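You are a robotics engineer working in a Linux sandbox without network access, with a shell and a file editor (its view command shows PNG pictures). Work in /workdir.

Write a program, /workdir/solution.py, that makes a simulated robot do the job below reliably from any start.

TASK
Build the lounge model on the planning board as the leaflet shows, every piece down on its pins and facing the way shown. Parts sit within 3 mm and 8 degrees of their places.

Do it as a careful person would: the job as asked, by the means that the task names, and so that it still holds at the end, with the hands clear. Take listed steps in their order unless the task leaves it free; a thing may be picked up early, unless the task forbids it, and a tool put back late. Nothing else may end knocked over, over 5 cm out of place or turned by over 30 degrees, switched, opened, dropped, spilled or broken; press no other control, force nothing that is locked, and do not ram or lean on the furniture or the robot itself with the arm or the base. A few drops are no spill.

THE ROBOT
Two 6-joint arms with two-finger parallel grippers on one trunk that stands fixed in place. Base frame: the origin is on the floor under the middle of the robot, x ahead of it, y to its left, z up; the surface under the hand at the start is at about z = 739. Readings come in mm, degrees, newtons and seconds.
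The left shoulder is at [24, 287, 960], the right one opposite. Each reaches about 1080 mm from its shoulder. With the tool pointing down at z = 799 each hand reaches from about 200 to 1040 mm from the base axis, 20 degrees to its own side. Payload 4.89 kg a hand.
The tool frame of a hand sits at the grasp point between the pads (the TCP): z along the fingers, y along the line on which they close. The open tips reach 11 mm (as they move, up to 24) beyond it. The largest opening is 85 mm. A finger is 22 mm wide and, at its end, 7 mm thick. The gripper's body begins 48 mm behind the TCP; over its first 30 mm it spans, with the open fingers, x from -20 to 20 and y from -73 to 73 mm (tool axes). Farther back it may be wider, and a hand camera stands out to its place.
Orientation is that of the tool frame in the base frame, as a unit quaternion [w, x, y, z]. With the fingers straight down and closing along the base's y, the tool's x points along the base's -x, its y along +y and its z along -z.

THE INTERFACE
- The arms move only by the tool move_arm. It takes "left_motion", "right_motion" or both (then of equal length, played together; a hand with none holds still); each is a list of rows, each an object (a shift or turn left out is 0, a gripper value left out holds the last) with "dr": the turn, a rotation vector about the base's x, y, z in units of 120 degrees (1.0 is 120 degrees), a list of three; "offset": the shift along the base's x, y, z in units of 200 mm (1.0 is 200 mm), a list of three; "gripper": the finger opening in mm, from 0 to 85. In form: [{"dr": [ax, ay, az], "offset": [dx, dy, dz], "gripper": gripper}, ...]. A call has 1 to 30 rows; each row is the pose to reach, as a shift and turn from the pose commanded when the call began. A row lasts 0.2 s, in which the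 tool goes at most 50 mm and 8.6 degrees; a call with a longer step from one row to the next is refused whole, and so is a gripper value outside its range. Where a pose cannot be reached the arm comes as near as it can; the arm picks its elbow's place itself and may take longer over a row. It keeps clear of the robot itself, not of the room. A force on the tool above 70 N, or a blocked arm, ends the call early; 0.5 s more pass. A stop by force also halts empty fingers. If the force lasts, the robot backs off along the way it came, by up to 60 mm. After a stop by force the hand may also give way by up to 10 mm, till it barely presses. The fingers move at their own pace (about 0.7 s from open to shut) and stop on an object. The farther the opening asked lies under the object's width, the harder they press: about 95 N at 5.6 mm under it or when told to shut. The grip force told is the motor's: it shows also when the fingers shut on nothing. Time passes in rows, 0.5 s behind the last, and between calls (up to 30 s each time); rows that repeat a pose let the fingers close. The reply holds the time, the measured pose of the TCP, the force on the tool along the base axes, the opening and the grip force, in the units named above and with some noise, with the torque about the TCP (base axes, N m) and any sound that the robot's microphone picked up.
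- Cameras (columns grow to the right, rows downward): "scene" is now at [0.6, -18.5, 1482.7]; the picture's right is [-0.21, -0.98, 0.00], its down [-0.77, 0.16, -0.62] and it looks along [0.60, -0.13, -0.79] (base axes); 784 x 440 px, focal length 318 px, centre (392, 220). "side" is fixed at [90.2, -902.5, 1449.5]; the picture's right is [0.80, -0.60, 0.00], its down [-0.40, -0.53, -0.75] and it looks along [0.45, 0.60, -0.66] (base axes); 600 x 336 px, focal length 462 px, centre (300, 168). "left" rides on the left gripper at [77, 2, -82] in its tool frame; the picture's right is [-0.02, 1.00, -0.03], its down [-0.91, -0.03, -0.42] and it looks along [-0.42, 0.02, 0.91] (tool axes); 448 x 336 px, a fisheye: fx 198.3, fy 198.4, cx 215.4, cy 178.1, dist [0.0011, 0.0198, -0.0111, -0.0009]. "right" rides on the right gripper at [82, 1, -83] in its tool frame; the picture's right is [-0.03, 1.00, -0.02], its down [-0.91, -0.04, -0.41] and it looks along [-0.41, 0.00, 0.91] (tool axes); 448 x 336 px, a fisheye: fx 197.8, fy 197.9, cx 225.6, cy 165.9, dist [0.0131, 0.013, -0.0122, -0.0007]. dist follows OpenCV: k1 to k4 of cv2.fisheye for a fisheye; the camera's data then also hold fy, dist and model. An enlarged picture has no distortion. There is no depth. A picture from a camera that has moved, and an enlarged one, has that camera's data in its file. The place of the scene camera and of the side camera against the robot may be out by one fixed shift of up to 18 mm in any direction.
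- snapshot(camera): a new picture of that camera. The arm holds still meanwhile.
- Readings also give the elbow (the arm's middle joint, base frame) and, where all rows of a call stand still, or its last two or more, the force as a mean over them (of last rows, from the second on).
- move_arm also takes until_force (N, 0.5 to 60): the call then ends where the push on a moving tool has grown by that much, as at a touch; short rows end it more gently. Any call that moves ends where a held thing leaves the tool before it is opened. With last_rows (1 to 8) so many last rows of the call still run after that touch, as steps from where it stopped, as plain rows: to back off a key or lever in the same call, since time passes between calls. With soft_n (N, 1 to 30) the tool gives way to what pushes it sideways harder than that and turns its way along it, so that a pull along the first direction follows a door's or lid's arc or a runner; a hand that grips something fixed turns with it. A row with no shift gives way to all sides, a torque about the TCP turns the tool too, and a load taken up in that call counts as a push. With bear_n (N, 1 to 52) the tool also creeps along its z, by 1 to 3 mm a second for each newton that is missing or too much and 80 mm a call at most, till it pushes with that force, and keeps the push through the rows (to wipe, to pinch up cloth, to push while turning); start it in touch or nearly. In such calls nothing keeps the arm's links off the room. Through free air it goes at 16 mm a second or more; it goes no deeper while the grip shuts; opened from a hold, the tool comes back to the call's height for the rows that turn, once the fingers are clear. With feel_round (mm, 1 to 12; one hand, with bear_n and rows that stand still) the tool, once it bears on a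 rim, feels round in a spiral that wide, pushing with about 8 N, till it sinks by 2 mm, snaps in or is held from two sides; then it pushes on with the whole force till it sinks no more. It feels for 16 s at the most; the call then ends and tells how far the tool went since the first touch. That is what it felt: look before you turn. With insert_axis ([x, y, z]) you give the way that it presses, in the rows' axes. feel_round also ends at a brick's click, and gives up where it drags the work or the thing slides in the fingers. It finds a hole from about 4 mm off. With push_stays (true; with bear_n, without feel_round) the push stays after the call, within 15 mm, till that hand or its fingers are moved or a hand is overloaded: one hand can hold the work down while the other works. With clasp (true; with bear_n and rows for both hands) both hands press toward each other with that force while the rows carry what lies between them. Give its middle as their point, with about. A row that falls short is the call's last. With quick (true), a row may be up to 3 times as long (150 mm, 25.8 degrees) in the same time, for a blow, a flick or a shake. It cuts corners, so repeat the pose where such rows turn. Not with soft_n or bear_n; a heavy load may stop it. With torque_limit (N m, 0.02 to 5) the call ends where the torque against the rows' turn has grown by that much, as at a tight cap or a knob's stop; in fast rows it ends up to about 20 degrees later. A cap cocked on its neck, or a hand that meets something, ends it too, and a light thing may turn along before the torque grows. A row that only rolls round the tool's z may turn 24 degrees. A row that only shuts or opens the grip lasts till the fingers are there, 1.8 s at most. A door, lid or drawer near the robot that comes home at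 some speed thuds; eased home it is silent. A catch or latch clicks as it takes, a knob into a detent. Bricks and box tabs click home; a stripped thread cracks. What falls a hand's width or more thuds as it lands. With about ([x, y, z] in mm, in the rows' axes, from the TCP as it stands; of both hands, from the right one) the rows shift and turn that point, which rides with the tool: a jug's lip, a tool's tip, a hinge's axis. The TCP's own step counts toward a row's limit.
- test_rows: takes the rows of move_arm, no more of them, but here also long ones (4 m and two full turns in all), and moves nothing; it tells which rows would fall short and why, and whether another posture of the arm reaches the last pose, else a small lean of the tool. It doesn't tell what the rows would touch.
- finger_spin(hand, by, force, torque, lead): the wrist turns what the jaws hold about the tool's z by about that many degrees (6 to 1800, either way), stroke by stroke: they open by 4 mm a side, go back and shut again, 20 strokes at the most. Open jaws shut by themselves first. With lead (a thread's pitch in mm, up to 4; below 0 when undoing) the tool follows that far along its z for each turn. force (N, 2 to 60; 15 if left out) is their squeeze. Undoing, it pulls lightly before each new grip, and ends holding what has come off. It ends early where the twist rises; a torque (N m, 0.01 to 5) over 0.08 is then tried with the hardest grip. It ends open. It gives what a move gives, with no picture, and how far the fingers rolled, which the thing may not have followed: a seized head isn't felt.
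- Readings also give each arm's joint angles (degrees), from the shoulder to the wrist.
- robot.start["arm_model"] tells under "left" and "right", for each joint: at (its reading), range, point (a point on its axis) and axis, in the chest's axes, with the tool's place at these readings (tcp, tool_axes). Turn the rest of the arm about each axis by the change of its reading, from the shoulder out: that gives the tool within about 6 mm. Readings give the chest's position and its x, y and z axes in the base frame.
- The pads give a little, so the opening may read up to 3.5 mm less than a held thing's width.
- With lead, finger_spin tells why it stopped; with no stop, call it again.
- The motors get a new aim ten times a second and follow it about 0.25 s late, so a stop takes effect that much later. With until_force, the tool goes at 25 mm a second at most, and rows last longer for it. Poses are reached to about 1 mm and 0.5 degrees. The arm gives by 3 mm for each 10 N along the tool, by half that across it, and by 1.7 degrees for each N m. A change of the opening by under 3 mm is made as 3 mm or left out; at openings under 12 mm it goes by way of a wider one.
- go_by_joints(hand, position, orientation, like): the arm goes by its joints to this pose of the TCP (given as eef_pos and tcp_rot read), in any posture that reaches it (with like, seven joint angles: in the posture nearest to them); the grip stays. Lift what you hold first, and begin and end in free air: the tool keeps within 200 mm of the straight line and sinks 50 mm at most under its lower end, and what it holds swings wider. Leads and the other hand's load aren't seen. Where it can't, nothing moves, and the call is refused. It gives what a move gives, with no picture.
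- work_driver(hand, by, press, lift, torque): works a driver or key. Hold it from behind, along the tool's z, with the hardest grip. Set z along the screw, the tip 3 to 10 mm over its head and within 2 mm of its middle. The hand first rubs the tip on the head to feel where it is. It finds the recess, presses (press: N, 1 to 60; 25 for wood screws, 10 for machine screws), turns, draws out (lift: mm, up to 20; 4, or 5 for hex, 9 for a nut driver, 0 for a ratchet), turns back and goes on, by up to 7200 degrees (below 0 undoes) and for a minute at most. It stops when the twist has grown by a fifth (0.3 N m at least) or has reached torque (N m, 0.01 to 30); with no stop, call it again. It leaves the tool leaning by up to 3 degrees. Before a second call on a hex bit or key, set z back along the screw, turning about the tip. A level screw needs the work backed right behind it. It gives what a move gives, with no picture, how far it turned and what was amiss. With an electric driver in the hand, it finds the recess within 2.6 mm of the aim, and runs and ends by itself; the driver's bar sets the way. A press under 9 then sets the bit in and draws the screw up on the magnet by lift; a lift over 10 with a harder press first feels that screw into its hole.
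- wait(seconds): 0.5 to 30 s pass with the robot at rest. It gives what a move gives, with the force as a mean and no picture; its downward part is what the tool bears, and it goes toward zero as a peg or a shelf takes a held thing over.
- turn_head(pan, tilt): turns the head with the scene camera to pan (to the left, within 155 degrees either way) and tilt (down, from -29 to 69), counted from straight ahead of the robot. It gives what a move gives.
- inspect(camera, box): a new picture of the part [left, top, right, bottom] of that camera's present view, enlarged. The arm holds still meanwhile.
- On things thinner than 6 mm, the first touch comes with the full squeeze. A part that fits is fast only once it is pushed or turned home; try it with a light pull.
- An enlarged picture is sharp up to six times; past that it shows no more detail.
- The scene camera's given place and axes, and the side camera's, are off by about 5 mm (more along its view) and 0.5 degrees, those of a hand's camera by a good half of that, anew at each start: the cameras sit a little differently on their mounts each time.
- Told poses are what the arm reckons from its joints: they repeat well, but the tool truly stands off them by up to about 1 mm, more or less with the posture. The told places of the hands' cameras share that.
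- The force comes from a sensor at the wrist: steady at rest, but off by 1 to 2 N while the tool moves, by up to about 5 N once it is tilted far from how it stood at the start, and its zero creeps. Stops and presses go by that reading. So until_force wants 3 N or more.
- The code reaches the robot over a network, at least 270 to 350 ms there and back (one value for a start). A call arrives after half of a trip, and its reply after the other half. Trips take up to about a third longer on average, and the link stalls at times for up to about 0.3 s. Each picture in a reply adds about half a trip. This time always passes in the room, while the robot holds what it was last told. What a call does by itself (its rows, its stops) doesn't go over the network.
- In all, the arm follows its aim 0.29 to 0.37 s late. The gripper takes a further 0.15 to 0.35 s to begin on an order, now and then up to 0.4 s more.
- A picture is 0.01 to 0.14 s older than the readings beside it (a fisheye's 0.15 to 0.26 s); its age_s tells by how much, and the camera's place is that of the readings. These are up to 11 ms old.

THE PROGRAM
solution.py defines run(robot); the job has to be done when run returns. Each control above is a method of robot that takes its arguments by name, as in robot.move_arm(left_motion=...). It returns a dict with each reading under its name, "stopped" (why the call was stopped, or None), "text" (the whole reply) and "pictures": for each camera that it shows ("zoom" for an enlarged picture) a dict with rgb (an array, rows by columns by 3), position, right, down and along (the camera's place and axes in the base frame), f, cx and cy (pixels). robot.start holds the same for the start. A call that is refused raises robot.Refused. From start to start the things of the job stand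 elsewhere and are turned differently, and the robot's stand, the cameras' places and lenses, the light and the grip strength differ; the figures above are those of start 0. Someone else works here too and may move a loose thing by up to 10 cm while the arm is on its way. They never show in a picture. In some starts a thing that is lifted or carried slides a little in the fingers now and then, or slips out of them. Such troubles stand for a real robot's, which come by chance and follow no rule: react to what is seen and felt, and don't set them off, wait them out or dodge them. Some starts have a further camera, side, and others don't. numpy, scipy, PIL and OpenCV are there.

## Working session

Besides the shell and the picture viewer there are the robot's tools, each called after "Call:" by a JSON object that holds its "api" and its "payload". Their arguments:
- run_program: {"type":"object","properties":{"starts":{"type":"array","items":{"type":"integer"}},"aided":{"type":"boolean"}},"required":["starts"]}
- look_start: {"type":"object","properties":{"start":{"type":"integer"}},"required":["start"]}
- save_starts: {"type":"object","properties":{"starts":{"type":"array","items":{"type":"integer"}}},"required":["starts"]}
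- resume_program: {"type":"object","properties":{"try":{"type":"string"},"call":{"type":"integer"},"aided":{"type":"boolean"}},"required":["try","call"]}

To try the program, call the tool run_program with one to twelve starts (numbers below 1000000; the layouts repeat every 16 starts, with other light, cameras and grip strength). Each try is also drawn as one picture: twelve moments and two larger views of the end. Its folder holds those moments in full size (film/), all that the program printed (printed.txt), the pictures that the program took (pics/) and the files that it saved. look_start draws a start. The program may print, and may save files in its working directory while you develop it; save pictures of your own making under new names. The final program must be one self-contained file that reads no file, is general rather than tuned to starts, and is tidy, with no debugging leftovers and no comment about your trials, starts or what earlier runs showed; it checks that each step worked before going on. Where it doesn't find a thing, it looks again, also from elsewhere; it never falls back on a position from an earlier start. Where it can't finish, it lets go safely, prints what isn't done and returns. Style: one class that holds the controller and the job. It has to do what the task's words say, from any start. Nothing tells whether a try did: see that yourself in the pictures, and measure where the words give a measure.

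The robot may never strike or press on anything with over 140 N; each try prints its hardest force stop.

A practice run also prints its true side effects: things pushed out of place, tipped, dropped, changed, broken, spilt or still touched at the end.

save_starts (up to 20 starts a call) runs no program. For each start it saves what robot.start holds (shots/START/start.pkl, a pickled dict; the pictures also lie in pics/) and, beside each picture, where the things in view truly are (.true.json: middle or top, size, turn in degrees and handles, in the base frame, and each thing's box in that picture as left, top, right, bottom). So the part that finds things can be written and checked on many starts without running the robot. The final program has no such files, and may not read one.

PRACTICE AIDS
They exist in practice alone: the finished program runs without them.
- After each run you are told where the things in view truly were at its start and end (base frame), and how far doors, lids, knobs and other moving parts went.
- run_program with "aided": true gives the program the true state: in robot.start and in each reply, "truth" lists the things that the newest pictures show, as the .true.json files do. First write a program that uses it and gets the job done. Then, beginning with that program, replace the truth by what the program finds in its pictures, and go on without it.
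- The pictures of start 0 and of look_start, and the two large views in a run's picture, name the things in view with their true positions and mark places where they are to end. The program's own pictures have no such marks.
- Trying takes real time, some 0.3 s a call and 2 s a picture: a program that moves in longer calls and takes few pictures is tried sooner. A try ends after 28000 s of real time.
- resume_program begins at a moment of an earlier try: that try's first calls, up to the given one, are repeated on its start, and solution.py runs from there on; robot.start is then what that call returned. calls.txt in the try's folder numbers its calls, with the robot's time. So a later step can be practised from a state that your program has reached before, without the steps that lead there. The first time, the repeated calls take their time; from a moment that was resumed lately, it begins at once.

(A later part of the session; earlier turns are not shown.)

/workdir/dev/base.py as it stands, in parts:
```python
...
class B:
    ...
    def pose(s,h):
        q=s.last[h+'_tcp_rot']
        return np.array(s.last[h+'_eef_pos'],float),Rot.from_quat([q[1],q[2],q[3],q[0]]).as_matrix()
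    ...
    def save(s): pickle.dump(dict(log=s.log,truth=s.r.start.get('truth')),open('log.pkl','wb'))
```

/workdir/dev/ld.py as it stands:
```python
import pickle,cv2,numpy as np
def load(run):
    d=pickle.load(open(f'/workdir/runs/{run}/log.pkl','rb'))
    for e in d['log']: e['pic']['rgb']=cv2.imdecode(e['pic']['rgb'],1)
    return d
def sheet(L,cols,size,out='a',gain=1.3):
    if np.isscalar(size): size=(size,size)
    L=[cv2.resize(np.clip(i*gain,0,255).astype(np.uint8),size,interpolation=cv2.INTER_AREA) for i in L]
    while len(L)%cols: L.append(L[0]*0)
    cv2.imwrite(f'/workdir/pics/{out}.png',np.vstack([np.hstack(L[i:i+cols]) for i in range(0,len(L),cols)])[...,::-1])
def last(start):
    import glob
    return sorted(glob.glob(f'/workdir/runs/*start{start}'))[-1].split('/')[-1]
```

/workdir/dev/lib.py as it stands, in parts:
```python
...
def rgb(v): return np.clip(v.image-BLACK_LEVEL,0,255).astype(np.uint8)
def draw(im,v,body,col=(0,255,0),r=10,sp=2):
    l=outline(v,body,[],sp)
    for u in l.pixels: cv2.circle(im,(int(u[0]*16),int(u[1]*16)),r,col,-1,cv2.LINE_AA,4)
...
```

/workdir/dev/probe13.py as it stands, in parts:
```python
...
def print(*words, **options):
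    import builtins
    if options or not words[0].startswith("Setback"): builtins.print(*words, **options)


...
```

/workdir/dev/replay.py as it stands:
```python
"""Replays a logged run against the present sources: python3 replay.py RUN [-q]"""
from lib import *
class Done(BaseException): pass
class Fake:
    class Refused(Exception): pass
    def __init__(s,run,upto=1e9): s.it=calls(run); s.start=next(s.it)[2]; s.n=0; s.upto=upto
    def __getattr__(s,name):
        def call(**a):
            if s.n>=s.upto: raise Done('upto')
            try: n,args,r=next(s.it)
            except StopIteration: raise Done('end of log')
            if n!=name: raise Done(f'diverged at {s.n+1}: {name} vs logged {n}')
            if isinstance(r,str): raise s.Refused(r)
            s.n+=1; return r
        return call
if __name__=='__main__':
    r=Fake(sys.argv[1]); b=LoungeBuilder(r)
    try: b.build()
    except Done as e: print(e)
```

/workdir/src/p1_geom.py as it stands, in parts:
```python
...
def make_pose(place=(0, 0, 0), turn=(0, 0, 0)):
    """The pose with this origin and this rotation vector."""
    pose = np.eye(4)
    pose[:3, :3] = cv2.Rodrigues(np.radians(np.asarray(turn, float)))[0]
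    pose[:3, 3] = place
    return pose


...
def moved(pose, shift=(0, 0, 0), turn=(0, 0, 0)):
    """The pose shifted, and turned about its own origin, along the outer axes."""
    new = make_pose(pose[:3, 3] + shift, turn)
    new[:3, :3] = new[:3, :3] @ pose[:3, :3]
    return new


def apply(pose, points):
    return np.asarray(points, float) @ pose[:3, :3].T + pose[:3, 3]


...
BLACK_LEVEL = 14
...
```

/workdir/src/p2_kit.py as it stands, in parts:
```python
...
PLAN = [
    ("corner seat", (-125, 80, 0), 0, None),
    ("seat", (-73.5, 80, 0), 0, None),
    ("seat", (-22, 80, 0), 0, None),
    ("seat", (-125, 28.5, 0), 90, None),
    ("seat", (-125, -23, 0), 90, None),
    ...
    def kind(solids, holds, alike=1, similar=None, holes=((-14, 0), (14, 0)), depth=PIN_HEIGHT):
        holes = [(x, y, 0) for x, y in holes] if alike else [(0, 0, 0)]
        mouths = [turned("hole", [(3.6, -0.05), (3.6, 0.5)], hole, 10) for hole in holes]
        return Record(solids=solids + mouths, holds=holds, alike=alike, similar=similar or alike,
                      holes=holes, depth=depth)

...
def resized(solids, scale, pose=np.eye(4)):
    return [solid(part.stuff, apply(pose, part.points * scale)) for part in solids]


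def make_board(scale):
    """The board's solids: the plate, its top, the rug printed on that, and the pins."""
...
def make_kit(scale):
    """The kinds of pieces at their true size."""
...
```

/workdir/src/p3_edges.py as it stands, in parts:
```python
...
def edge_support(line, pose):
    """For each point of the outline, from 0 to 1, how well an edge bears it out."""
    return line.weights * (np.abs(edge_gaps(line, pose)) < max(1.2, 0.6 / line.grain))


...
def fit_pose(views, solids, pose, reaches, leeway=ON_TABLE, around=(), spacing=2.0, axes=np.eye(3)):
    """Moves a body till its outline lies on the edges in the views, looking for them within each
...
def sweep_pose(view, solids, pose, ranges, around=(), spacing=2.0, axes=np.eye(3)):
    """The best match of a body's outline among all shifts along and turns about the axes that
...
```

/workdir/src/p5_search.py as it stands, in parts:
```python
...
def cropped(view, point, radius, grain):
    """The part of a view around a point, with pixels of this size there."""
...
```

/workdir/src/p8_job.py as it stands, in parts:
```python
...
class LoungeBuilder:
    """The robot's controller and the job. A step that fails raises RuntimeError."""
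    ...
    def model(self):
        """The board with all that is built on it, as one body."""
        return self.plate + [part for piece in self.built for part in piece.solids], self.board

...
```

View /workdir/runs/016_start168/film/08_578s.png

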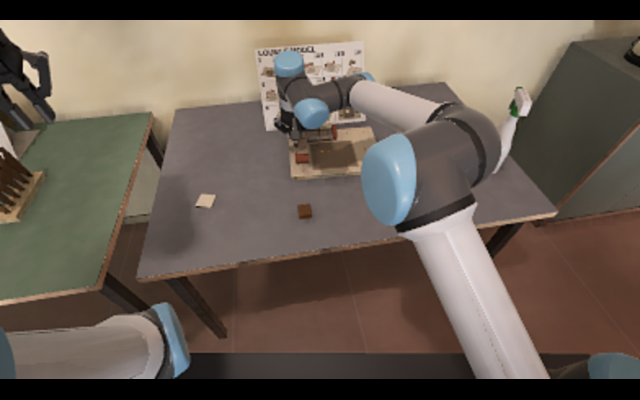

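```bash
cd /workdir/dev; export OMP_NUM_THREADS=1 OPENBLAS_NUM_THREADS=1; cat > mkplaced.py <<'E'
"""Replays runs and stores the state at each leave_in_place / hover / sight_held view -> /tmp/placed_RUN.pkl"""
from replay import *
import copy
def note(*a): pass
import lib; lib.note=note
globals()['note']=note
for run in sys.argv[1:]:
    r=Fake(run); b=LoungeBuilder(r); out=[]
    look=b.look
    def spy(arm,point,radius):
        v=look(arm,point,radius)
        who=sys._getframe(1).f_code.co_name
        if who in('leave_in_place','push_home','sight_held','run'):
            f=sys._getframe(1).f_locals
            place=f.get('place'); 
            if who=='sight_held': place=sys._getframe(2).f_locals['place']
            w=copy.copy(v); w.image=(v.image-BLACK_LEVEL).astype(np.uint8)
            pc=f.get('piece')
            out.append(dict(call=r.n,who=who,view=w,board=b.board.copy(),n=len(b.built),place=place,scale=b.scale,table=b.table,
               tool=b.tool(arm) if arm else None,pose=None if pc is None else pc.pose.copy(),name=None if pc is None else pc.kind.name,
               loose=[(p.kind.name,p.pose.copy()) for p in b.loose if p is not pc]))
        return v
    b.look=spy
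    try: b.run()
    except Done as e: print(run,e)
    print(run,len(out),r.n,flush=True)
    pickle.dump(out,open(f'/tmp/placed_{run}.pkl','wb'))
E
(python3 mkplaced.py 016_start168 016_start158 016_start159 016_start160 016_start161 016_start162 > /tmp/mk1.log 2>&1 &) ; (python3 mkplaced.py 016_start166 016_start163 016_start164 016_start165 016_start167 016_start169 > /tmp/mk2.log 2>&1 &) ; sleep 400; cat /tmp/mk1.log /tmp/mk2.log; cat ../src/p4_board.py ../src/p6_arm.py ../src/p7_plan.py
```

```text
Setback: the table top does not seem to sit in its place.
The lounge is built.
016_start166 47 445
The lounge is built.
016_start163 40 377
Setback: the backrest is not where it was.
The lounge is built.
016_start164 41 394
# ------------------------------------------------------- the board and the cameras


def find_board(view, near, span, turns, scales):
    """Searches a view for the light plate with the darker rug, within span of a point at the
    level of its top. Returns the match (up to 1) and the board's pose with its apparent scale."""
    cell = 3.0
    border = int(BOARD[0][1] * max(scales) / cell) + 2
    inner = int(span / cell)
    axis = np.arange(-inner - border, inner + border + 1) * cell
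    grid = np.stack(np.meshgrid(axis, axis, 0, indexing="ij"), -1)[:, :, 0]
    light = cv2.GaussianBlur(np.log(view.image.mean(2)), None, 0.5 * cell / pixel_size(view, near))

    def window(sums, i, j):
        return sums[border + i:border + i + 2 * inner + 1, border + j:border + j + 2 * inner + 1]

    best = (-1, None)
    for turn in turns:
        frame = make_pose(near, turn * Z)
        pixels = project(view, apply(frame, grid))
        flat = cv2.GaussianBlur(read_image(light, pixels), None, 0.8)
        rise_x, rise_y = (np.clip(slope / 0.06, -1, 1) * in_picture(view, pixels) for slope in np.gradient(flat))
        rise_x, rise_y = rise_x.cumsum(1), rise_y.cumsum(0)
        for scale in scales:
            total, length = 0, 0
            for limits, sign in ((BOARD, 1), (RUG, -1.5)):
                (x0, x1), (y0, y1) = np.rint(np.multiply(limits, scale / cell)).astype(int)
                both = rise_x + rise_y
                total += sign * (window(both, x0, y1) + window(both, x1, y0)
                                 - window(both, x0, y0) - window(both, x1, y1))
                length += 2 * abs(sign) * (x1 - x0 + y1 - y0)
            i, j = np.unravel_index(total.argmax(), total.shape)
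            if total[i, j] / length > best[0]:
                pose = frame @ make_pose(grid[border + i, border + j]) @ np.diag([scale] * 3 + [1])
                best = (total[i, j] / length, pose)
    return best


def stretched(pose, values):
    """A pose that holds a scale, changed by a shift, a turn and a growth in percent."""
    return moved(pose, values[:3], values[3] * Z) @ np.diag([1 + values[4] / 100] * 3 + [1])


def trace_board(view, plate, guess):
    """The plate's outline on its edges in one view, and the pose and scale that put it there."""
    values = np.zeros(5)
    for reach in (9, 6, 3):
        line = pick_edges(outline(view, (plate, stretched(guess, values)), (), 5), reach)
        values = close_gaps(lambda v: [edge_gaps(line, stretched(guess, v))], [line], reach, values,
                            (20, 20, 0.01, 5, 5))
    return line, stretched(guess, values)


def calibrate(lines, plate, guess):
    """From the plate's outlines in several views: the board's pose with its scale, how each
    camera truly sits on its mount, and how well each view agrees with that."""
    views = [line.view for line in lines]
    cameras = sorted({view.camera for view in views})
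    leeway = [40, 40, 15, 10, 10]
    for camera in cameras:
        leeway += [12] * 3 + [0.5] * 3 if camera == "scene" else [2.5, 2.5, 5] + [0.3] * 3
    shared = len(leeway)
    leeway += [0.25] * 3 * len(views)  # an arm stands a little off its told pose

    def mounts(values):
        return {camera: make_pose(*change) for camera, change in zip(cameras, values[5:shared].reshape(-1, 2, 3))}

    def poses(values):
        mount = mounts(values)
        return [moved(view.told @ mount[view.camera], shift)
                for view, shift in zip(views, values[shared:].reshape(-1, 3))]

    def gaps(values):
        board = stretched(guess, values)
        return [edge_gaps(line, board, pose) for line, pose in zip(lines, poses(values))]

    values = np.zeros(len(leeway))
    for reach in (40, 10, 3):
        values = close_gaps(gaps, lines, reach, values, leeway)
    for reach in (3, 1.5):
        for view, pose in zip(views, poses(values)):
            view.pose = pose
        lines = [pick_edges(outline(view, (plate, stretched(guess, values)), (), 5), reach)
                 for view in views]
        values = close_gaps(gaps, lines, reach, values, leeway)
    for view, pose in zip(views, poses(values)):
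        view.pose = pose
    board = stretched(guess, values)
    return board, mounts(values), [edge_support(line, board).sum() / max(len(line.points), 30) for line in lines]


def stitch(views):
    """One view from enlarged pictures of a camera that stood still. Where none shows, it is black."""
    f = min(view.f for view in views)
    low = np.min([-view.centre * f / view.f for view in views], 0)
    high = np.max([(view.size - view.centre) * f / view.f for view in views], 0)
    size = (high - low).astype(int)
    grid = pixel_grid(size) + low
    total, weight = 0, 0
    for view in views:
        pixels = grid * view.f / f + view.centre
        share = np.clip(np.minimum(pixels, view.size - 1 - pixels).min(-1), 0, 40)[..., None].astype(np.float32)
        total, weight = total + share * read_image(view.image, pixels), weight + share
    image = np.maximum(total / (weight + 1e-6), BLACK_LEVEL)
    return Record(**{**vars(views[0]), "image": image, "f": f, "centre": -low, "size": size})


def stereo_points(views):
    """The points in space on which the first view agrees with the others, taken a little aside."""
    def detail(view):
        tones = tones_of(view.image)
        band = cv2.GaussianBlur(tones, None, 1.0) - cv2.GaussianBlur(tones, None, 2.5)
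        return band / np.sqrt(cv2.blur((band ** 2).sum(2), (7, 7)) + 0.012 ** 2)[..., None]

    first, *others = views
    details = [detail(view) for view in views]
    corners = np.array([(0, 0), (1, 0), (0, 1), (1, 1)]) * first.size
    depths = 1 / np.linspace(1 / 180, 1 / 2500, 160)
    scores = []
    for depth in depths:
        plane = first.pose[:3, 3] + depth * rays_through(first, corners)
        matches = []
        for view, pattern in zip(others, details[1:]):
            warp = cv2.getPerspectiveTransform(np.float32(project(view, plane)), np.float32(corners))
            product = details[0] * cv2.warpPerspective(pattern, warp, first.size)
            matches.append(cv2.blur(product, (9, 9))[::2, ::2].sum(2))
        scores.append(np.min(matches, 0))
    scores = np.array(scores)
    best, peak = scores.argmax(0), scores.max(0)
    rival = np.where(np.abs(np.arange(len(depths))[:, None, None] - best) > 6, scores, 0).max(0)
    sure = (peak > 0.4) & (rival < 0.65 * peak)
    sure &= np.abs(ndimage.median_filter(np.where(sure, best, -9), 5) - best) <= 2
    pixels = pixel_grid(first.size)[::2, ::2][sure]
    points = first.pose[:3, 3] + rays_through(first, pixels) * depths[best[sure], None]
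    return points[shown(first, pixels, first.screens)[0] < 0]


def columns_under(points, table, cell=12):
    """Points that fill the space between the table and the groups of points above it."""
    points = points[points[:, 2] > table + 30]
    points = points[KDTree(points).query_ball_point(points, 1.5 * cell, return_length=True) >= 8]
    cells, members = np.unique(np.rint(points[:, :2] / cell), axis=0, return_inverse=True)
    tops = np.zeros(len(cells))
    np.maximum.at(tops, members.ravel(), points[:, 2])
    return np.array([(x, y, z) for (x, y), top in zip(cells * cell, tops)
                     for z in np.arange(top, table, -2 * cell)]).reshape(-1, 3)


# ------------------------------------------------------------------ arms and hands

SIDES = {"left": 1, "right": -1}
UPPER_ARM, FOREARM, WRIST_ASIDE, WRIST_BACK, TOOL_LENGTH = 425, 392, 134, 100, 242
SPANS = (150, 810)  # from the shoulder to the forearm's end
ROLL_LIMIT = 168
MOST_INWARD = 53  # swung farther across, the upper arm meets the trunk
LOWEST_KNUCKLE = TABLE_MIDDLE[2] + 100
ROW_TURN = 8.0
FULL_OPENING = 85
FINGER_PLAY = 4  # between each open finger and the piece


def cross(a, b):
    return np.array([a[1] * b[2] - a[2] * b[1], a[2] * b[0] - a[0] * b[2], a[0] * b[1] - a[1] * b[0]])


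def posture(arm, place, way):
    """How the arm stands with the TCP at this place and the fingers pointing this way. Its
    links are given by their two ends and their radius."""
    wrist = place - TOOL_LENGTH * way
    x, y, _ = wrist - arm.shoulder
    bearing = np.arctan2(y, x) + arm.side * np.arcsin(WRIST_ASIDE / max(np.hypot(x, y), WRIST_ASIDE))
    across = np.array([-np.sin(bearing), np.cos(bearing), 0])
    aside = arm.side * WRIST_ASIDE * across
    neck = unit(cross(way, across))
    knuckle = wrist - WRIST_BACK * neck
    line = knuckle + aside - arm.shoulder
    span = np.linalg.norm(line)
    along = (span ** 2 + UPPER_ARM ** 2 - FOREARM ** 2) / (2 * span)
    rise = np.sqrt(max(UPPER_ARM ** 2 - along ** 2, 0))
    elbow = arm.shoulder + (along * line + rise * cross(line, across)) / span
    links = [(arm.shoulder - aside, elbow - aside, 60), (elbow, knuckle + aside, 45),
             (knuckle + 1.1 * aside, knuckle, 50), (knuckle, wrist, 50), (wrist, place - 125 * way, 42)]
    spare = min(span - SPANS[0], SPANS[1] + 2 - span, cross(line, across)[2] - 60, 200 * (0.92 - abs(way @ across)),
                4 * (MOST_INWARD + arm.side * np.degrees(bearing)), knuckle[2] - LOWEST_KNUCKLE)
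    return Record(neck=neck, across=across, links=links, span=span, spare=spare)


def tool_pose(arm, place, way, roll):
    """The tool's pose; at roll 0 the camera is on the side of the forearm."""
    way = unit(way)
    x = -make_pose(turn=-roll * way)[:3, :3] @ posture(arm, np.asarray(place, float), way).neck
    pose = make_pose(place)
    pose[:3, :3] = np.array([x, cross(way, x), way]).T
    return pose


def roll_of(arm, pose):
    x, _, way, place = pose[:3].T
    neck = posture(arm, place, way).neck
    return np.degrees(np.arctan2(x @ cross(way, neck), -x @ neck))


def reach_to_spare(arm, pose):
    """How far the pose lies within the arm's limits; below zero it is out of reach."""
    return min(posture(arm, pose[:3, 3], pose[:3, 2]).spare, ROLL_LIMIT - abs(roll_of(arm, pose)))


def canted(arm, tool, pivot=None):
    """The tool's pose, tipped outward about the pivot or the TCP if the arm is too short for it."""
    about = make_pose(tool[:3, 3] if pivot is None else pivot)
    for _ in range(8):
        stand = posture(arm, tool[:3, 3], tool[:3, 2])
        if stand.span < SPANS[1] + 0.5:
            break
        angle = min(np.degrees((stand.span - SPANS[1]) / TOOL_LENGTH), 3)
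        tool = moved(about, turn=-angle * stand.across) @ np.linalg.inv(about) @ tool
    return tool


def glide(arm, start, end, step):
    """Poses, one for each row, along the straight line; the wrist never winds past its stop."""
    ends = [np.r_[pose[:3, 3], pose[:3, 2], roll_of(arm, pose)] for pose in (start, end)]
    count = int(np.linalg.norm(end[:3, 3] - start[:3, 3]) / step) + 1
    while True:
        poses = [canted(arm, tool_pose(arm, state[:3], state[3:6], state[6]))
                 for state in np.linspace(*ends, count + 1)]
        turn = max(np.degrees(np.linalg.norm(a[:3, :3] - b[:3, :3]) / 2 ** 0.5) for a, b in zip(poses, poses[1:]))
        if turn <= ROW_TURN or count > 200:
            return poses[1:]
        count = int(count * turn / ROW_TURN) + 1


def tip_reach(opening):
    """How far the finger tips stand beyond the TCP; they swing on links as they close."""
    return np.sqrt(57.5 ** 2 - (opening / 2 - 5.6) ** 2) - 33


def hand_boxes(opening, play):
    """The half of the hand at positive y as boxes in the tool's frame: the finger from its tip
    back, with room to move by play, the body, a lug and the camera."""
    half, tip = opening / 2, tip_reach(opening)
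    return np.array([[(-11, 11), (half - play / 2, half + play + 7), (tip - 38, tip)],
                     [(-11, 11), (half, half + play + 13), (tip - 40, tip - 6)],
                     [(-20, 20), (half, half + play + 33), (tip - 70, tip - 40)],
                     [(-20, 20), (-73, 73), (-100, -48)],
                     [(-55, 40), (-30, 30), (-125, -82)],
                     [(0, 106), (-18, 18), (-118, -78)]])


def hand_screen(tool, opening):
    """The fingers and the gripper's body as they stand in a camera's way."""
    boxes = hand_boxes(opening, 0)[:4] + [(-1, 1), (-0.5, 1), (-1, 1)]
    return [block("hand", xs, side * ys[::side], zs) for xs, ys, zs in boxes for side in (1, -1)], tool


def box_distances(points, box):
    """How far the points lie outside a box, given by its limits; below zero for those within."""
    beyond = np.maximum(box[:, 0] - points, points - box[:, 1])
    return np.linalg.norm(np.maximum(beyond, 0), axis=1) + np.minimum(beyond.max(1), 0)


def hand_clearance(points, tool, opening, limit=50):
    """The gap between the hand and the nearest of the points, up to the limit."""
    local = (points - tool[:3, 3]) @ tool[:3, :3]
    local[:, 1] = np.abs(local[:, 1])
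    local = local[(local[:, 2] < tip_reach(opening) + limit) & (local[:, 1] < 76 + limit)]
    for box in hand_boxes(opening, FINGER_PLAY):
        near = local[(local[:, 2] < box[2, 1] + limit) & (np.abs(local[:, 0]) < np.abs(box[0]).max() + limit)]
        limit = box_distances(near, box).min(initial=limit)
    return limit


def link_clearance(points, arm, tool, limit=50):
    """The gap between the arm's links and the nearest of the points, up to the limit."""
    for start, end, radius in posture(arm, tool[:3, 3], tool[:3, 2]).links:
        near = points[points[:, 2] > min(start[2], end[2]) - radius - limit] - start
        if len(near):
            share = np.clip(near @ (end - start) / np.sum((end - start) ** 2), 0, 1)
            limit = min(limit, np.linalg.norm(near - share[:, None] * (end - start), axis=1).min() - radius)
    return limit


def arm_clearance(points, arm, tool, opening, limit=50):
    return hand_clearance(points, tool, opening, link_clearance(points, arm, tool, limit))


def zoom_box(lens, way, spread):
    """The part of a camera's picture around a direction in its own axes; spread is the tangent
    of the half angle."""
    size = np.array(lens["rgb"].shape[1::-1])
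    if lens.get("model") == "fisheye":
        angle = np.radians(angle_between(way, Z))
        middle = unit(way[:2]) * angle * np.polyval([*lens["dist"][::-1], 1], angle ** 2)
        half = np.arctan(spread) * np.ones(2)
    else:
        middle, half = way[:2] / way[2], spread * size / size[1]
    half = np.minimum(lens["f"] * half, size / 2)
    middle = np.clip(lens["f"] * middle + (lens["cx"], lens["cy"]), half, size - half)
    return np.clip(np.r_[middle - half, middle + half], 0, np.r_[size, size]).round(1).tolist()


# -------------------------------------------------------------------------- planning

REGRIP_COST = 5
MOST_CANT = 10
AMPLE_CONTACT = 350  # square mm between a pad and the piece


def grasps_of(kind):
    """The ways of holding a piece: the tool's pose in the piece's frame, the width between the
    fingers, and a cost that grows as the pads get less hold."""
    grasps = []
    for middle, half, axes in kind.holds:
        for axis, sign, lean in itertools.product(axes, (1, -1), range(0, 360, 15)):
            closing = np.eye(3)["xyz".index(axis)]
            width = 2 * half @ closing
            face = np.stack(np.meshgrid(*[[0] if c else np.arange(0.5 - h, h) for c, h in zip(closing, half)]), -1)
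            way = make_pose(turn=lean * closing)[:3, :3] @ (X if axis == "z" else -Z)
            frame = make_pose(middle)
            frame[:3, :3] = np.array([cross(sign * closing, way), sign * closing, way]).T
            face, skin = face.reshape(-1, 3) @ frame[:3, :3], (kind.skin - middle) @ frame[:3, :3]
            beside, between = skin[np.abs(skin[:, 1]) > width / 2 + 1.5], skin[np.abs(skin[:, 0]) < 23]
            for bite in range(-8, 13, 2):
                contact = min(np.sum((np.abs(face[:, 0]) < 11) & (face[:, 2] < bite)), AMPLE_CONTACT)
                tool = make_pose((bite - tip_reach(width)) * Z)
                if contact > 40 and between[:, 2].min() > tool[2, 3] - 44 and hand_clearance(beside, tool, width, 5) > 3:
                    grasps.append(Record(pose=frame @ tool, width=width, contact=contact,
                                         lever=np.linalg.norm((middle - kind.balance)[:2])))
                if contact == AMPLE_CONTACT:
                    break
    most = max(grasp.contact for grasp in grasps)
    for grasp in grasps:
        grasp.cost = 2.5 * np.log(most / grasp.contact) + (grasp.lever / 25) ** 2
    return grasps


def shortfall(value, wanted):
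    return max(1 - value / wanted, 0) ** 2


def within(points, place, distance):
    return points[np.linalg.norm((points - place)[:, :2], axis=1) < distance]


def table_clearance(tool, opening, table):
    """The gap between the hand and the table."""
    boxes = hand_boxes(opening, FINGER_PLAY)
    upward = tool[2, :3] * (1, -np.sign(tool[2, 1]), 1)
    return tool[2, 3] + (boxes * upward[:, None]).min(2).sum(1).min() - table


def holding_costs(arms, grasps, pose, scene):
    """For each arm and grasp, how awkward it is to hold a piece in this pose; infinite where it
    cannot be done. The scene gives the table's level, points on the things and on the room, and
    the arms and tool poses with which it has gone wrong before."""
    costs = np.full((len(arms), len(grasps)), np.inf)
    things = within(scene.things, pose[:3, 3], 170)
    tall = scene.things[scene.things[:, 2] > scene.table + 40][::5]
    mishaps = [(arm, tool) for arm, tool in scene.mishaps if np.linalg.norm((tool - pose)[:2, 3]) < 80]
    for column, grasp in enumerate(grasps):
        tool = pose @ grasp.pose
        if tool[2, 2] > -0.48 or (gap := table_clearance(tool, grasp.width, scene.table)) < 1.5:
            continue
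        if (gap := min(2 * gap, hand_clearance(things, tool, grasp.width, 6))) < 1:
            continue
        repeats = sum(abs(tried[:3, 1] @ tool[:3, 1]) * (tried[:3, 2] @ tool[:3, 2]) > 0.92 for _, tried in mishaps)
        for row, arm in enumerate(arms):
            reaching = canted(arm, tool)
            cant, spare = angle_between(tool[:3, 2], reaching[:3, 2]), reach_to_spare(arm, reaching)
            if spare >= 0 and cant < MOST_CANT:
                room = arm_clearance(scene.room, arm, reaching, grasp.width, link_clearance(tall, arm, reaching, 35))
                costs[row, column] = ((angle_between(tool[:3, 2], -Z) / 28) ** 2 + (cant / 2) ** 2
                                      + 4 * shortfall(gap - cant / 3, 6) + 12 * shortfall(room, 35)
                                      + shortfall(spare, 25) + (roll_of(arm, tool) / 250) ** 2
                                      + 2 * repeats + sum(other is arm for other, _ in mishaps))
    return costs


def plan_carry(arms, grasps, starts, goals, stops, scene):
    """The first leg of the easiest way to bring a piece from where it lies, given as all its same
    poses, to one of the goals; it may be set down at stops to change the grip or the hand."""
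    def costs_at(poses):
        return np.array([holding_costs(arms, grasps, pose, scene) for pose in poses])

    holding = np.array([grasp.cost for grasp in grasps])
    taking, leaving = costs_at(starts) + holding, costs_at(goals)
    least = taking.min() + leaving.min()
    if stops and (taking.min(0) + leaving.min(0)).min() > least + REGRIP_COST:
        at_goals, at_stops = leaving, costs_at(stops)
        for _ in range(3):
            onward = (at_stops + holding + leaving.min(0)).min((1, 2), keepdims=True) + REGRIP_COST
            leaving = np.concatenate([at_goals, at_stops + onward])
    total = taking.min(0) + leaving.min(0)
    arm, grasp = np.unravel_index(total.argmin(), total.shape)
    end = leaving[:, arm, grasp].argmin()
    return Record(cost=total.min(), least=least, arm=arms[arm], grasp=grasps[grasp],
                  start=starts[taking[:, arm, grasp].argmin()], end=[*goals, *stops][end], last=end < len(goals))


def plan_drag(arms, piece, scene):
    """A carry that slides a piece toward open space, with the shut fingers set on top of it."""
    skin = apply(piece.pose, piece.kind.skin)
    top = skin[(skin[:, 2] - 0.3 * np.linalg.norm((skin - middle_of(piece))[:, :2], axis=1)).argmax()]
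    fingers = np.linalg.inv(piece.pose) @ make_pose(top + tip_reach(0) * Z, 180 * Y)
    touches = [Record(pose=fingers @ make_pose(turn=turn * Z), width=0, cost=0) for turn in range(0, 360, 10)]
    obstacles = np.r_[scene.things, scene.room]
    obstacles = KDTree(obstacles[obstacles[:, 2] > skin[:, 2].min() + 3])

    def openness(shift):
        return sum(np.sqrt(min(obstacles.query(skin + share * shift)[0].min(), 20)) for share in (0.25, 0.5, 0.75, 1))

    shift = max((apply(make_pose(turn=turn * Z), 25 * X) for turn in range(0, 360, 15)), key=openness)
    return plan_carry(arms, touches, [piece.pose], [moved(piece.pose, shift)], [], scene)


def plan_route(arm, start, end, opening, scene):
    """Stops on a way through free air: the lowest that keeps the arm and its load clear."""
    things = scene.things[scene.things[:, 2] > scene.table + 8][::3]

    def margins(tool):
        near = within(things, tool[:3, 3], 200)
        gap = hand_clearance(near, tool, opening, 20)
        if arm.held:
            gap = box_distances(apply(np.linalg.inv(tool @ arm.grip), near), arm.held.kind.box).min(initial=gap)
        return np.array([gap, arm_clearance(scene.room, arm, tool, opening, 35), min(reach_to_spare(arm, tool), 0)])

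    def lifted(tool, height, pull):
        return moved(tool, max(scene.table + height - tool[2, 3], 0) * Z + pull * unit((arm.home - tool[:3, 3]) * (1, 1, 0)))

    wanted = np.minimum(margins(start), margins(end)) - 3
    routes = []
    for height, pull in itertools.product((0, 110, 150, 220, 320, 440), (0, 70, 180)):
        stops = [lifted(start, height, pull), lifted(end, height, pull), end]
        poses = [pose for a, b in zip([start, *stops], stops) for pose in glide(arm, a, b, 20)]
        routes.append((np.max([wanted - margins(pose) for pose in poses]), stops))
        if routes[-1][0] <= 0:
            break
    note("route", len(routes), min(route[0] for route in routes))
    return min(routes, key=lambda route: route[0])[1]
```

```bash
sleep 420; cat /tmp/mk1.log /tmp/mk2.log; ps aux | grep mkplaced | head
```

```text
Setback: the sideboard slipped out of the fingers.
The lounge is built.
016_start168 42 445
Setback: the table top does not seem to sit in its place.
Setback: the sideboard is not where it was.
The lounge is built.
016_start158 43 449
Setback: the seat is not where it was.
The lounge is built.
016_start159 41 385
Setback: the table top slipped out of the fingers.
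The lounge is built.
016_start160 44 393
Setback: the table top does not seem to sit in its place.
The lounge is built.
016_start166 47 445
The lounge is built.
016_start163 40 377
Setback: the backrest is not where it was.
The lounge is built.
016_start164 41 394
Setback: the backrest slipped out of the fingers.
Setback: the backrest is not where it was.
The lounge is built.
016_start165 41 464
Setback: the seat is not where it was.
The lounge is built.
016_start167 41 394
agent     6760  0.0  0.0   4320  2592 ?        S    10:40   0:00 grep mkplaced
```

```bash
cd /workdir/dev; export OMP_NUM_THREADS=1 OPENBLAS_NUM_THREADS=1; cat >> lib.py <<'E'
_kits={}
def placed(run):
    """states saved by mkplaced.py, each with a builder b set up as at that moment"""
    for d in pickle.load(open(f'/tmp/placed_{run}.pkl','rb')):
        d=Record(**d); d.view.image=d.view.image.astype(np.float32)+BLACK_LEVEL
        if d.scale not in _kits: _kits[d.scale]=make_kit(d.scale),make_board(d.scale),[]
        d.kit,d.plate,all_=_kits[d.scale]
        if not all_:
            for name,place,turn,_ in PLAN:
                p=make_pose(np.multiply(place,d.scale),turn*Z); all_.append(Record(kind=d.kit[name],pose=p,solids=resized(d.kit[name].solids,1,p)))
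        d.all=all_; d.built=all_[:d.n]
        d.model=lambda d=d,without=None:(d.plate+[s for p in d.built if p is not without for s in p.solids],d.board)
        yield d
def track(d,around=()):
    solids,pose=d.model()
    pose = sweep_pose(d.view, solids, pose, (range(-10, 11), range(-10, 11), 0, 0, 0, 0), around, spacing=3)
    fit = fit_pose([d.view], solids, pose, (4, 2, 1), around=around, spacing=3)
    d.board=fit.pose; return fit
E
python3 - <<'E'
from lib import *
S=[]
for d in placed('016_start168'):
    if d.who=='leave_in_place' and d.n in (8,9,10,11):
        k=d.kit[d.name]; track(d,[(k.solids,d.board@d.place)])
        row=[]
        for z in range(-4,13,1):
            pose=moved(d.board@d.place,z*Z)
            f=fit_pose([d.view],k.solids,pose,(1.5,1),(.05,.05,0,0,0,0),[d.model()])
            row.append(f.support)
        print(d.call,d.n,np.array(row))
        for z in (0,6.5):
            f=fit_pose([d.view],k.solids,moved(d.board@d.place,z*Z),(3,1.5,1),(9,9,0,0,0,0),[d.model()])
            print('   ',z,(f.pose-d.board@d.place)[:3,3],f.support)
        if d.n==10:
            for z in (0,6.5):
                c=cropped(d.view,apply(d.board@d.place,k.middle),45,0.15); im=rgb(c); draw(im,c,(k.solids,moved(d.board@d.place,z*Z)),sp=1,r=16); S.append(im)
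    if d.who=='push_home' and d.n==10:
        k=d.kit[d.name]
        c=cropped(d.view,apply(d.pose,k.middle),45,0.15); im=rgb(c); draw(im,c,(k.solids,d.pose),sp=1,r=16); S.append(im)
sheet(S,2,(600,600))
E
```

```text
213 8 [  0.59   0.60   0.58   0.62   0.61   0.53   0.45   0.49   0.46   0.38   0.40   0.37   0.33   0.44   0.48   0.36   0.29]
    0 [ -0.45   0.54   0.00] 0.7209451905613254
    6.5 [  0.22  -3.54   6.50] 0.5115224511636511
227 9 [  0.51   0.53   0.61   0.74   0.71   0.72   0.67   0.45   0.44   0.41   0.40   0.40   0.37   0.40   0.43   0.41   0.33]
    0 [ -0.42  -0.88   0.00] 0.8606295018461423
    6.5 [ -1.39   7.38   6.50] 0.5691619639308193
248 10 [  0.59   0.70   0.75   0.80   0.68   0.55   0.53   0.52   0.59   0.57   0.46   0.40   0.40   0.38   0.37   0.34   0.34]
    0 [ -0.89  -0.03   0.00] 0.8338460734534003
    6.5 [ -3.87  -0.29   6.50] 0.6427573646311778
262 11 [  0.44   0.50   0.49   0.72   0.69   0.68   0.65   0.61   0.54   0.41   0.32   0.29   0.26   0.26   0.26   0.25   0.21]
    0 [ -0.78   0.45   0.00] 0.7985348419241982
    6.5 [ -2.47   0.23   6.50] 0.6689554597783827
```

View /workdir/pics/a.png

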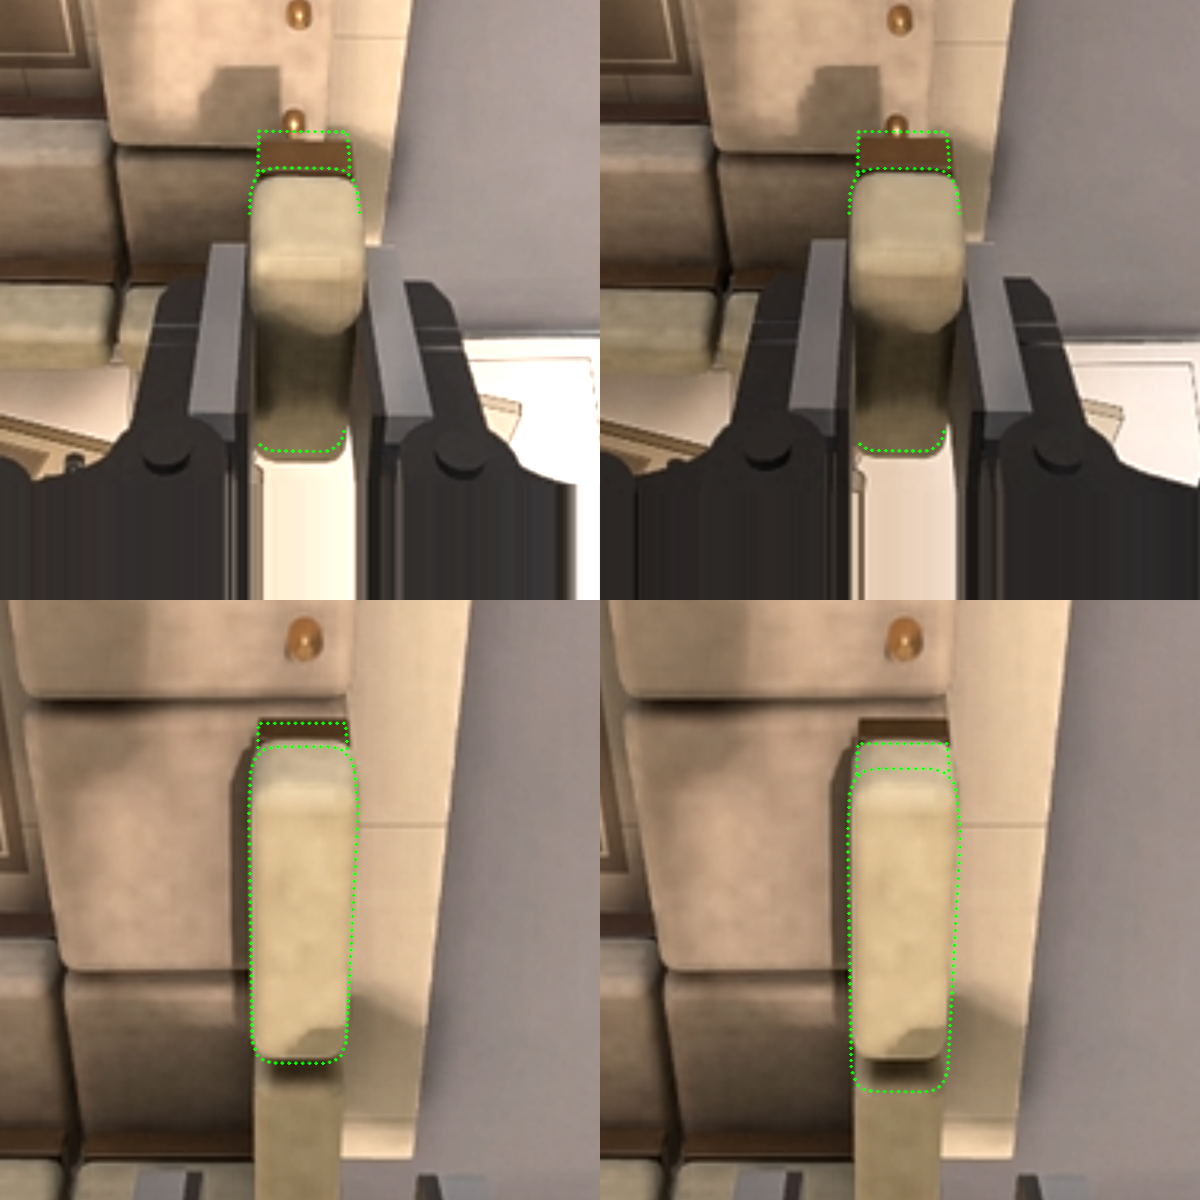

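```bash
cd /workdir/dev; export OMP_NUM_THREADS=1 OPENBLAS_NUM_THREADS=1; cat /tmp/mk?.log | grep 016; python3 - <<'E'
from lib import *
rows=[]
for f in sorted(glob.glob('/tmp/placed_016*.pkl')):
    run=f[12:-4]
    for d in placed(run):
        if d.who=='leave_in_place': d.n+=1; d.built=d.all[:d.n]
        elif d.who!='run': continue
        fit=track(d); line=fit.lines[0]; sup=edge_support(line,d.board)
        own=np.array([-1]*len(d.plate)+[i for i,p in enumerate(d.built) for s in p.solids])[line.owners]
        for i in range(d.n):
            m=own==i
            if m.sum(): rows.append((int(run[-3:]),d.call,d.who=='run',d.n,i,m.sum(),sup[m].mean()))
R=np.array(rows); np.save('/tmp/audit.npy',R)
for fin in (0,1):
  for i in range(19):
    r=R[(R[:,4]==i)&(R[:,2]==fin)&(R[:,5]>=15)]
    if len(r): print(fin,i,PLAN[i][0],len(r),np.median(r[:,5]),np.percentile(r[:,6],[0,2,10,50]))
print(R[(R[:,0]==168)&(R[:,4]==10)])
E
```

```text
016_start168 42 445
016_start158 43 449
016_start159 41 385
016_start160 44 393
016_start166 47 445
016_start163 40 377
016_start164 41 394
016_start165 41 464
016_start167 41 394
0 0 corner seat 50 50.5 [  0.41   0.42   0.68   0.82]
0 1 seat 112 38.0 [  0.00   0.37   0.61   0.81]
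0 2 seat 95 43.0 [  0.09   0.41   0.64   0.85]
0 3 seat 99 35.0 [  0.31   0.39   0.56   0.83]
0 4 seat 94 42.0 [  0.41   0.47   0.57   0.81]
0 5 armrest 57 34.0 [  0.24   0.26   0.46   0.73]
0 6 armrest 67 39.0 [  0.25   0.26   0.54   0.73]
0 7 corner backrest 43 34.0 [  0.14   0.27   0.57   0.82]
0 8 backrest 42 27.0 [  0.00   0.27   0.45   0.80]
0 9 backrest 41 31.0 [  0.29   0.36   0.45   0.72]
0 10 backrest 37 28.0 [  0.03   0.03   0.56   0.83]
0 11 backrest 38 31.5 [  0.14   0.28   0.43   0.83]
0 12 table frame 38 20.0 [  0.07   0.16   0.28   0.68]
0 13 table top 40 56.0 [  0.08   0.09   0.52   0.80]
0 14 pouffe 20 35.0 [  0.52   0.53   0.58   0.80]
0 15 sideboard 18 122.5 [  0.60   0.62   0.68   0.80]
0 16 armchair 11 81.0 [  0.90   0.91   0.93   0.95]
0 17 lamp stand 18 30.5 [  0.23   0.23   0.26   0.36]
0 18 lamp shade 9 40.0 [  0.35   0.35   0.36   0.42]
1 0 corner seat 1 42.0 [  0.97   0.97   0.97   0.97]
1 1 seat 9 38.0 [  0.55   0.58   0.70   0.86]
1 2 seat 9 36.0 [  0.58   0.60   0.65   0.88]
1 3 seat 6 42.0 [  0.37   0.42   0.61   0.89]
1 4 seat 6 46.5 [  0.45   0.49   0.66   0.89]
1 5 armrest 9 46.0 [  0.59   0.61   0.69   0.83]
1 6 armrest 9 44.0 [  0.69   0.70   0.73   0.92]
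1 7 corner backrest 9 64.0 [  0.64   0.65   0.70   0.80]
1 8 backrest 7 62.0 [  0.59   0.61   0.70   0.87]
1 9 backrest 8 61.0 [  0.64   0.64   0.64   0.81]
1 10 backrest 6 47.5 [  0.57   0.59   0.65   0.85]
1 11 backrest 9 40.0 [  0.43   0.44   0.48   0.79]
1 12 table frame 9 23.0 [  0.77   0.77   0.78   0.84]
1 13 table top 9 87.0 [  0.71   0.71   0.72   0.76]
1 14 pouffe 9 36.0 [  0.78   0.79   0.84   0.92]
1 15 sideboard 9 180.0 [  0.42   0.45   0.56   0.76]
1 16 armchair 9 89.0 [  0.94   0.94   0.95   0.98]
1 17 lamp stand 9 39.0 [  0.40   0.41   0.46   0.59]
1 18 lamp shade 9 41.0 [  0.37   0.40   0.51   0.63]
[[168.00 248.00   0.00  11.00  10.00  26.00   0.42]
 [168.00 262.00   0.00  12.00  10.00  12.00   0.09]
 [168.00 298.00   0.00  14.00  10.00  38.00   0.03]
 [168.00 313.00   0.00  15.00  10.00   8.00   0.15]
 [168.00 443.00   0.00  19.00  10.00  15.00   0.03]
 [168.00 445.00   1.00  19.00  10.00  10.00   0.67]]
```

```bash
cd /workdir/dev; export OMP_NUM_THREADS=1 OPENBLAS_NUM_THREADS=1; cat /tmp/mk?.log | grep 016; grep -h -B1 -A3 " held " ../runs/016_*/notes.txt | grep -v "track\|route\|^--" | cut -c1-120; cat probe15.py; cat t9.py; python3 - <<'E'
from lib import *
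S=[]
for f in sorted(glob.glob('/tmp/placed_016*.pkl')):
  for d in placed(f[12:-4]):
    if d.who=='sight_held' and d.name=='table top':
        k=d.kit[d.name]
        im=rgb(d.view); draw(im,d.view,(k.solids,d.pose),sp=1.5,r=14); cv2.putText(im,f[-7:-4]+' %d'%d.call,(5,35),0,1,(255,255,0),2); S.append(im)
sheet(S[:12],4,(400,400))
E
```

```text
016_start168 42 445
016_start158 43 449
016_start159 41 385
016_start160 44 393
016_start166 47 445
016_start163 40 377
016_start164 41 394
016_start165 41 464
016_start167 41 394
016_start169 39 368
289 pushed [0. 0.] 5.63 [-0.76 -0.09 -5.62] [ 0.91 -0.04 -0.61] True
290 held [-0.85 -0.62  7.63] -14.09 0.53
293 placed table top [ 1.69 -1.55] 0.41
293 TROUBLE the table top does not seem to sit in its place
302 pushed [0. 0.] 5.95 [-0.39  0.42 -5.95] [-0.3 -0.3 -1.2] True
303 held [ 0.44  0.23 -0.07] 0.59 0.77
308 pushed [0. 0.] 0.05
180 pushed [0. 0.] 0.17 [-0.37  0.33 -0.18] [-0.47  0.26 -0.4 ] True
181 held [ 1.1  -0.14 -2.2 ] 2.20 0.78
184 placed armrest [ 0.15 -0.15] 0.67
184 PLAN 7 corner backrest [ 663.   -601.32] right 0.66 True w 14.87 contact 330 lean 0.00
304 pushed [0. 0.] 6.17 [ 0.18  0.55 -6.18] [ 0.3   0.06 -1.3 ] True
305 held [ 0.4  -0.57 -1.11] 0.65 0.75
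310 pushed [0. 0.] -0.03
368 pushed [0. 0.] 13.97 [  0.14  -0.83 -13.97] [ 0.07 -0.53 -1.1 ] True
369 held [ 0.99  0.19 -0.58] -1.53 0.97
374 pushed [1.5 0. ] 0.18
94 pushed [0. 0.] 2.45 [-0.04  0.04 -2.45] [ 0.43  0.48 -1.9 ] True
95 held [-0.48 -0.08  2.99] -1.31 0.96
98 placed corner seat [ 0.51 -0.08] 0.86
98 PLAN 1 seat [730.33 299.65] left 0.08 True w 48.39 contact 350 lean 0.00
168 pushed [0. 0.] 2.54 [-0.37  0.16 -2.55] [-0.52 -0.5  -0.8 ] True
169 held [ 0.96 -0.34  2.07] -2.00 0.78
172 placed armrest [ 0.53 -0.32] 0.69
172 PLAN 6 armrest [ 814.65 -298.49] right 2.71 True w 15.48 contact 154 lean 0.00
255 pushed [0. 0.] 8.45 [-1.01  0.44 -8.45] [ 0.41 -0.03 -0.2 ] True
256 held [-0.69 -0.17  2.67] 1.87 0.73
261 stuck 3.05
262 pushed [1.5 0. ] 3.05 [ 0.1   0.23 -3.05] [-0.24 -0.96 -0.8 ] True
263 held [-0.04 -0.3   0.49] 2.93 0.84
266 placed backrest [-0.08 -0.37] 0.76
266 PLAN 12 table frame [ 668.27 -351.83] right 0.27 True w 40.65 contact 350 lean 0.00
278 pushed [0. 0.] 0.15 [-0.43  0.22 -0.15] [-1.09  0.41  0.09] True
279 held [-0.08 -0.47  0.47] -0.10 0.96
282 placed table frame [ 0.04 -0.2 ] 0.78
282 PLAN 13 table top [489.87 515.19] left 2.57 True w 50.32 contact 154 lean 0.00
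95 pushed [0. 0.] 0.04 [-0.07  0.38 -0.04] [-0.18  0.61 -0.5 ] True
96 held [-0.29 -0.06  0.88] -0.75 0.85
99 placed corner seat [ 0.29 -0.3 ] 0.76
99 PLAN 1 seat [ 679.15 -531.9 ] right 0.02 True w 46.91 contact 350 lean 0.00
94 pushed [0. 0.] 5.13 [-0.17 -0.5  -5.13] [ 0.19  0.05 -1.1 ] True
95 held [-0.47 -0.17  4.6 ] -0.10 0.90
98 placed corner seat [0.46 0.27] 0.91
98 PLAN 1 seat [ 769.12 -199.49] right 0.07 True w 46.67 contact 350 lean 0.00
287 pushed [0. 0.] 1.61 [-0.17 -0.37 -1.61] [ 0.28 -1.29 -1.21] True
288 held [-0.99  0.03 -1.06] 5.98 1.00
291 placed backrest [0.08 0.53] 0.95
291 PLAN 12 table frame [583.64 380.19] left 0.29 True w 39.20 contact 350 lean 0.00
136 pushed [0. 0.] 5.16 [-0.69  0.07 -5.16] [-0.21 -0.4  -0.  ] True
137 held [ 0.77 -0.12  4.46] -1.85 0.76
140 placed seat [-0.09  0.13] 0.91
140 PLAN 4 seat [487.41 208.62] left 0.32 True w 53.60 contact 350 lean 0.00
225 pushed [0. 0.] 4.16 [ 0.19 -0.16 -4.16] [ 1.12  0.88 -1.3 ] True
226 held [ 0.33 -0.27  2.88] -1.93 0.99
229 placed backrest [ 0.22 -0.51] 0.97
229 PLAN 10 backrest [ 920.65 -390.27] right 6.09 False w 52.53 contact 301 lean 15.00
286 pushed [0. 0.] 6.56 [-0.47  0.16 -6.56] [-1.3   0.17 -0.69] True
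287 held [-0.81  0.16  6.46] -15.33 0.56
290 placed table top [ 1.51 -0.34] 0.22
290 TROUBLE the table top does not seem to sit in its place
411 pushed [0. 0.] 15.11 [ -0.12   0.53 -15.11] [-0.34  0.14 -2.6 ] True
412 held [-0.    0.08  5.54] -3.55 0.92
417 stuck 14.91
418 pushed [1.5 0. ] 14.91 [ -0.05  -0.58 -14.91] [-0.49  0.04 -2.2 ] True
419 held [-1.    0.36  4.63] -1.37 0.92
424 stuck 13.41
425 pushed [-1.5  0. ] -0.09 [ 1.   -1.04  0.09] [ 1.17 -2.58 -1.69] True
426 held [ 0.01  0.51 12.59] -6.85 0.71
429 placed lamp stand [ 0.64 -1.14] 0.91
429 PLAN 18 lamp shade [ 862.75 -542.64] right 0.82 True w 29.29 contact 208 lean 0.00
368 pushed [0. 0.] 11.57 [  0.52  -0.16 -11.57] [4.03 0.79 0.93] True
369 held [-0.06  0.37 -0.79] 0.02 1.00
374 pushed [1.5 0. ] -0.23
289 pushed [0. 0.] 5.87 [-0.27  0.01 -5.87] [ 0.31 -0.06 -1.  ] True
290 held [ 0.68  0.08 -0.56] 0.80 0.67
295 pushed [0. 0.] -0.33
class Resumed(LoungeBuilder):
    def open_eyes(self):
        for arm in self.arms: self.rise(arm, 40)
        super().open_eyes()

    def measure_board(self, overview):
        super().measure_board(overview)
        for _ in range(10): self.add_to_model(Record(kind=self.kit[self.still_to_build()[0]]))

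    def build(self):
        self.survey()
        self.unsure = Record(kind=self.kit["backrest"], pose=make_pose((708, 29, 800)))
        for _ in range(14):
            self.attempt(self.advance)
            if len(self.built) > 10: break


def run(robot):
    Resumed(robot).run()
from lib import *
S=[]
show=[int(a) for a in sys.argv[2:]]
out=[]
for h in pickle.load(open(f'/tmp/held{sys.argv[1]}.pkl','rb')):
    if show and h.n not in show: continue
    if h.height is None and not show: continue
    p0=h.tool@make_pose(12*Z); ax=h.tool[:3,:3]
    body=resized(h.kind.solids,1,np.linalg.inv(p0)@h.tool@h.grip)
    p=sweep_pose(h.view,body,p0,(0,np.arange(-1,1.1,.5),np.arange(-3,12.1,.5),0,np.arange(-12,13,3),0),h.around,spacing=1.5,axes=ax)
    f=fit_pose([h.view],body,p,(1.5,1),(0,.5,2,0,3,0),h.around,spacing=1.5,axes=ax)
    f0=fit_pose([h.view],body,p0,(1.5,1),(0.1,.5,.1,0,.1,0),h.around,spacing=1.5,axes=ax)
    d=lambda q:np.r_[((q-p0)[:3,3]@ax)[2],turn_between(p0,q)@ax[:,1]]
    out.append('%d %-8s %s %.2f/%.2f h%4.1f'%(h.n,h.kind.name[-8:],d(f.pose),f.support,f0.support,h.height or 0))
    im=rgb(h.view).copy()
    for u,s in zip(project(h.view,apply(f.pose,f.lines[0].points)),edge_support(f.lines[0],f.pose)): cv2.circle(im,(int(u[0]*16),int(u[1]*16)),14,(0,255,0) if s>.3 else (255,0,0),-1,cv2.LINE_AA,4)
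    S.append(im)
k=(len(out)+1)//2
for a,b in zip(out[:k],out[k:]+['']): print('%-52s| %s'%(a,b))
if show: sheet(S,3,448,gain=1.1)
```

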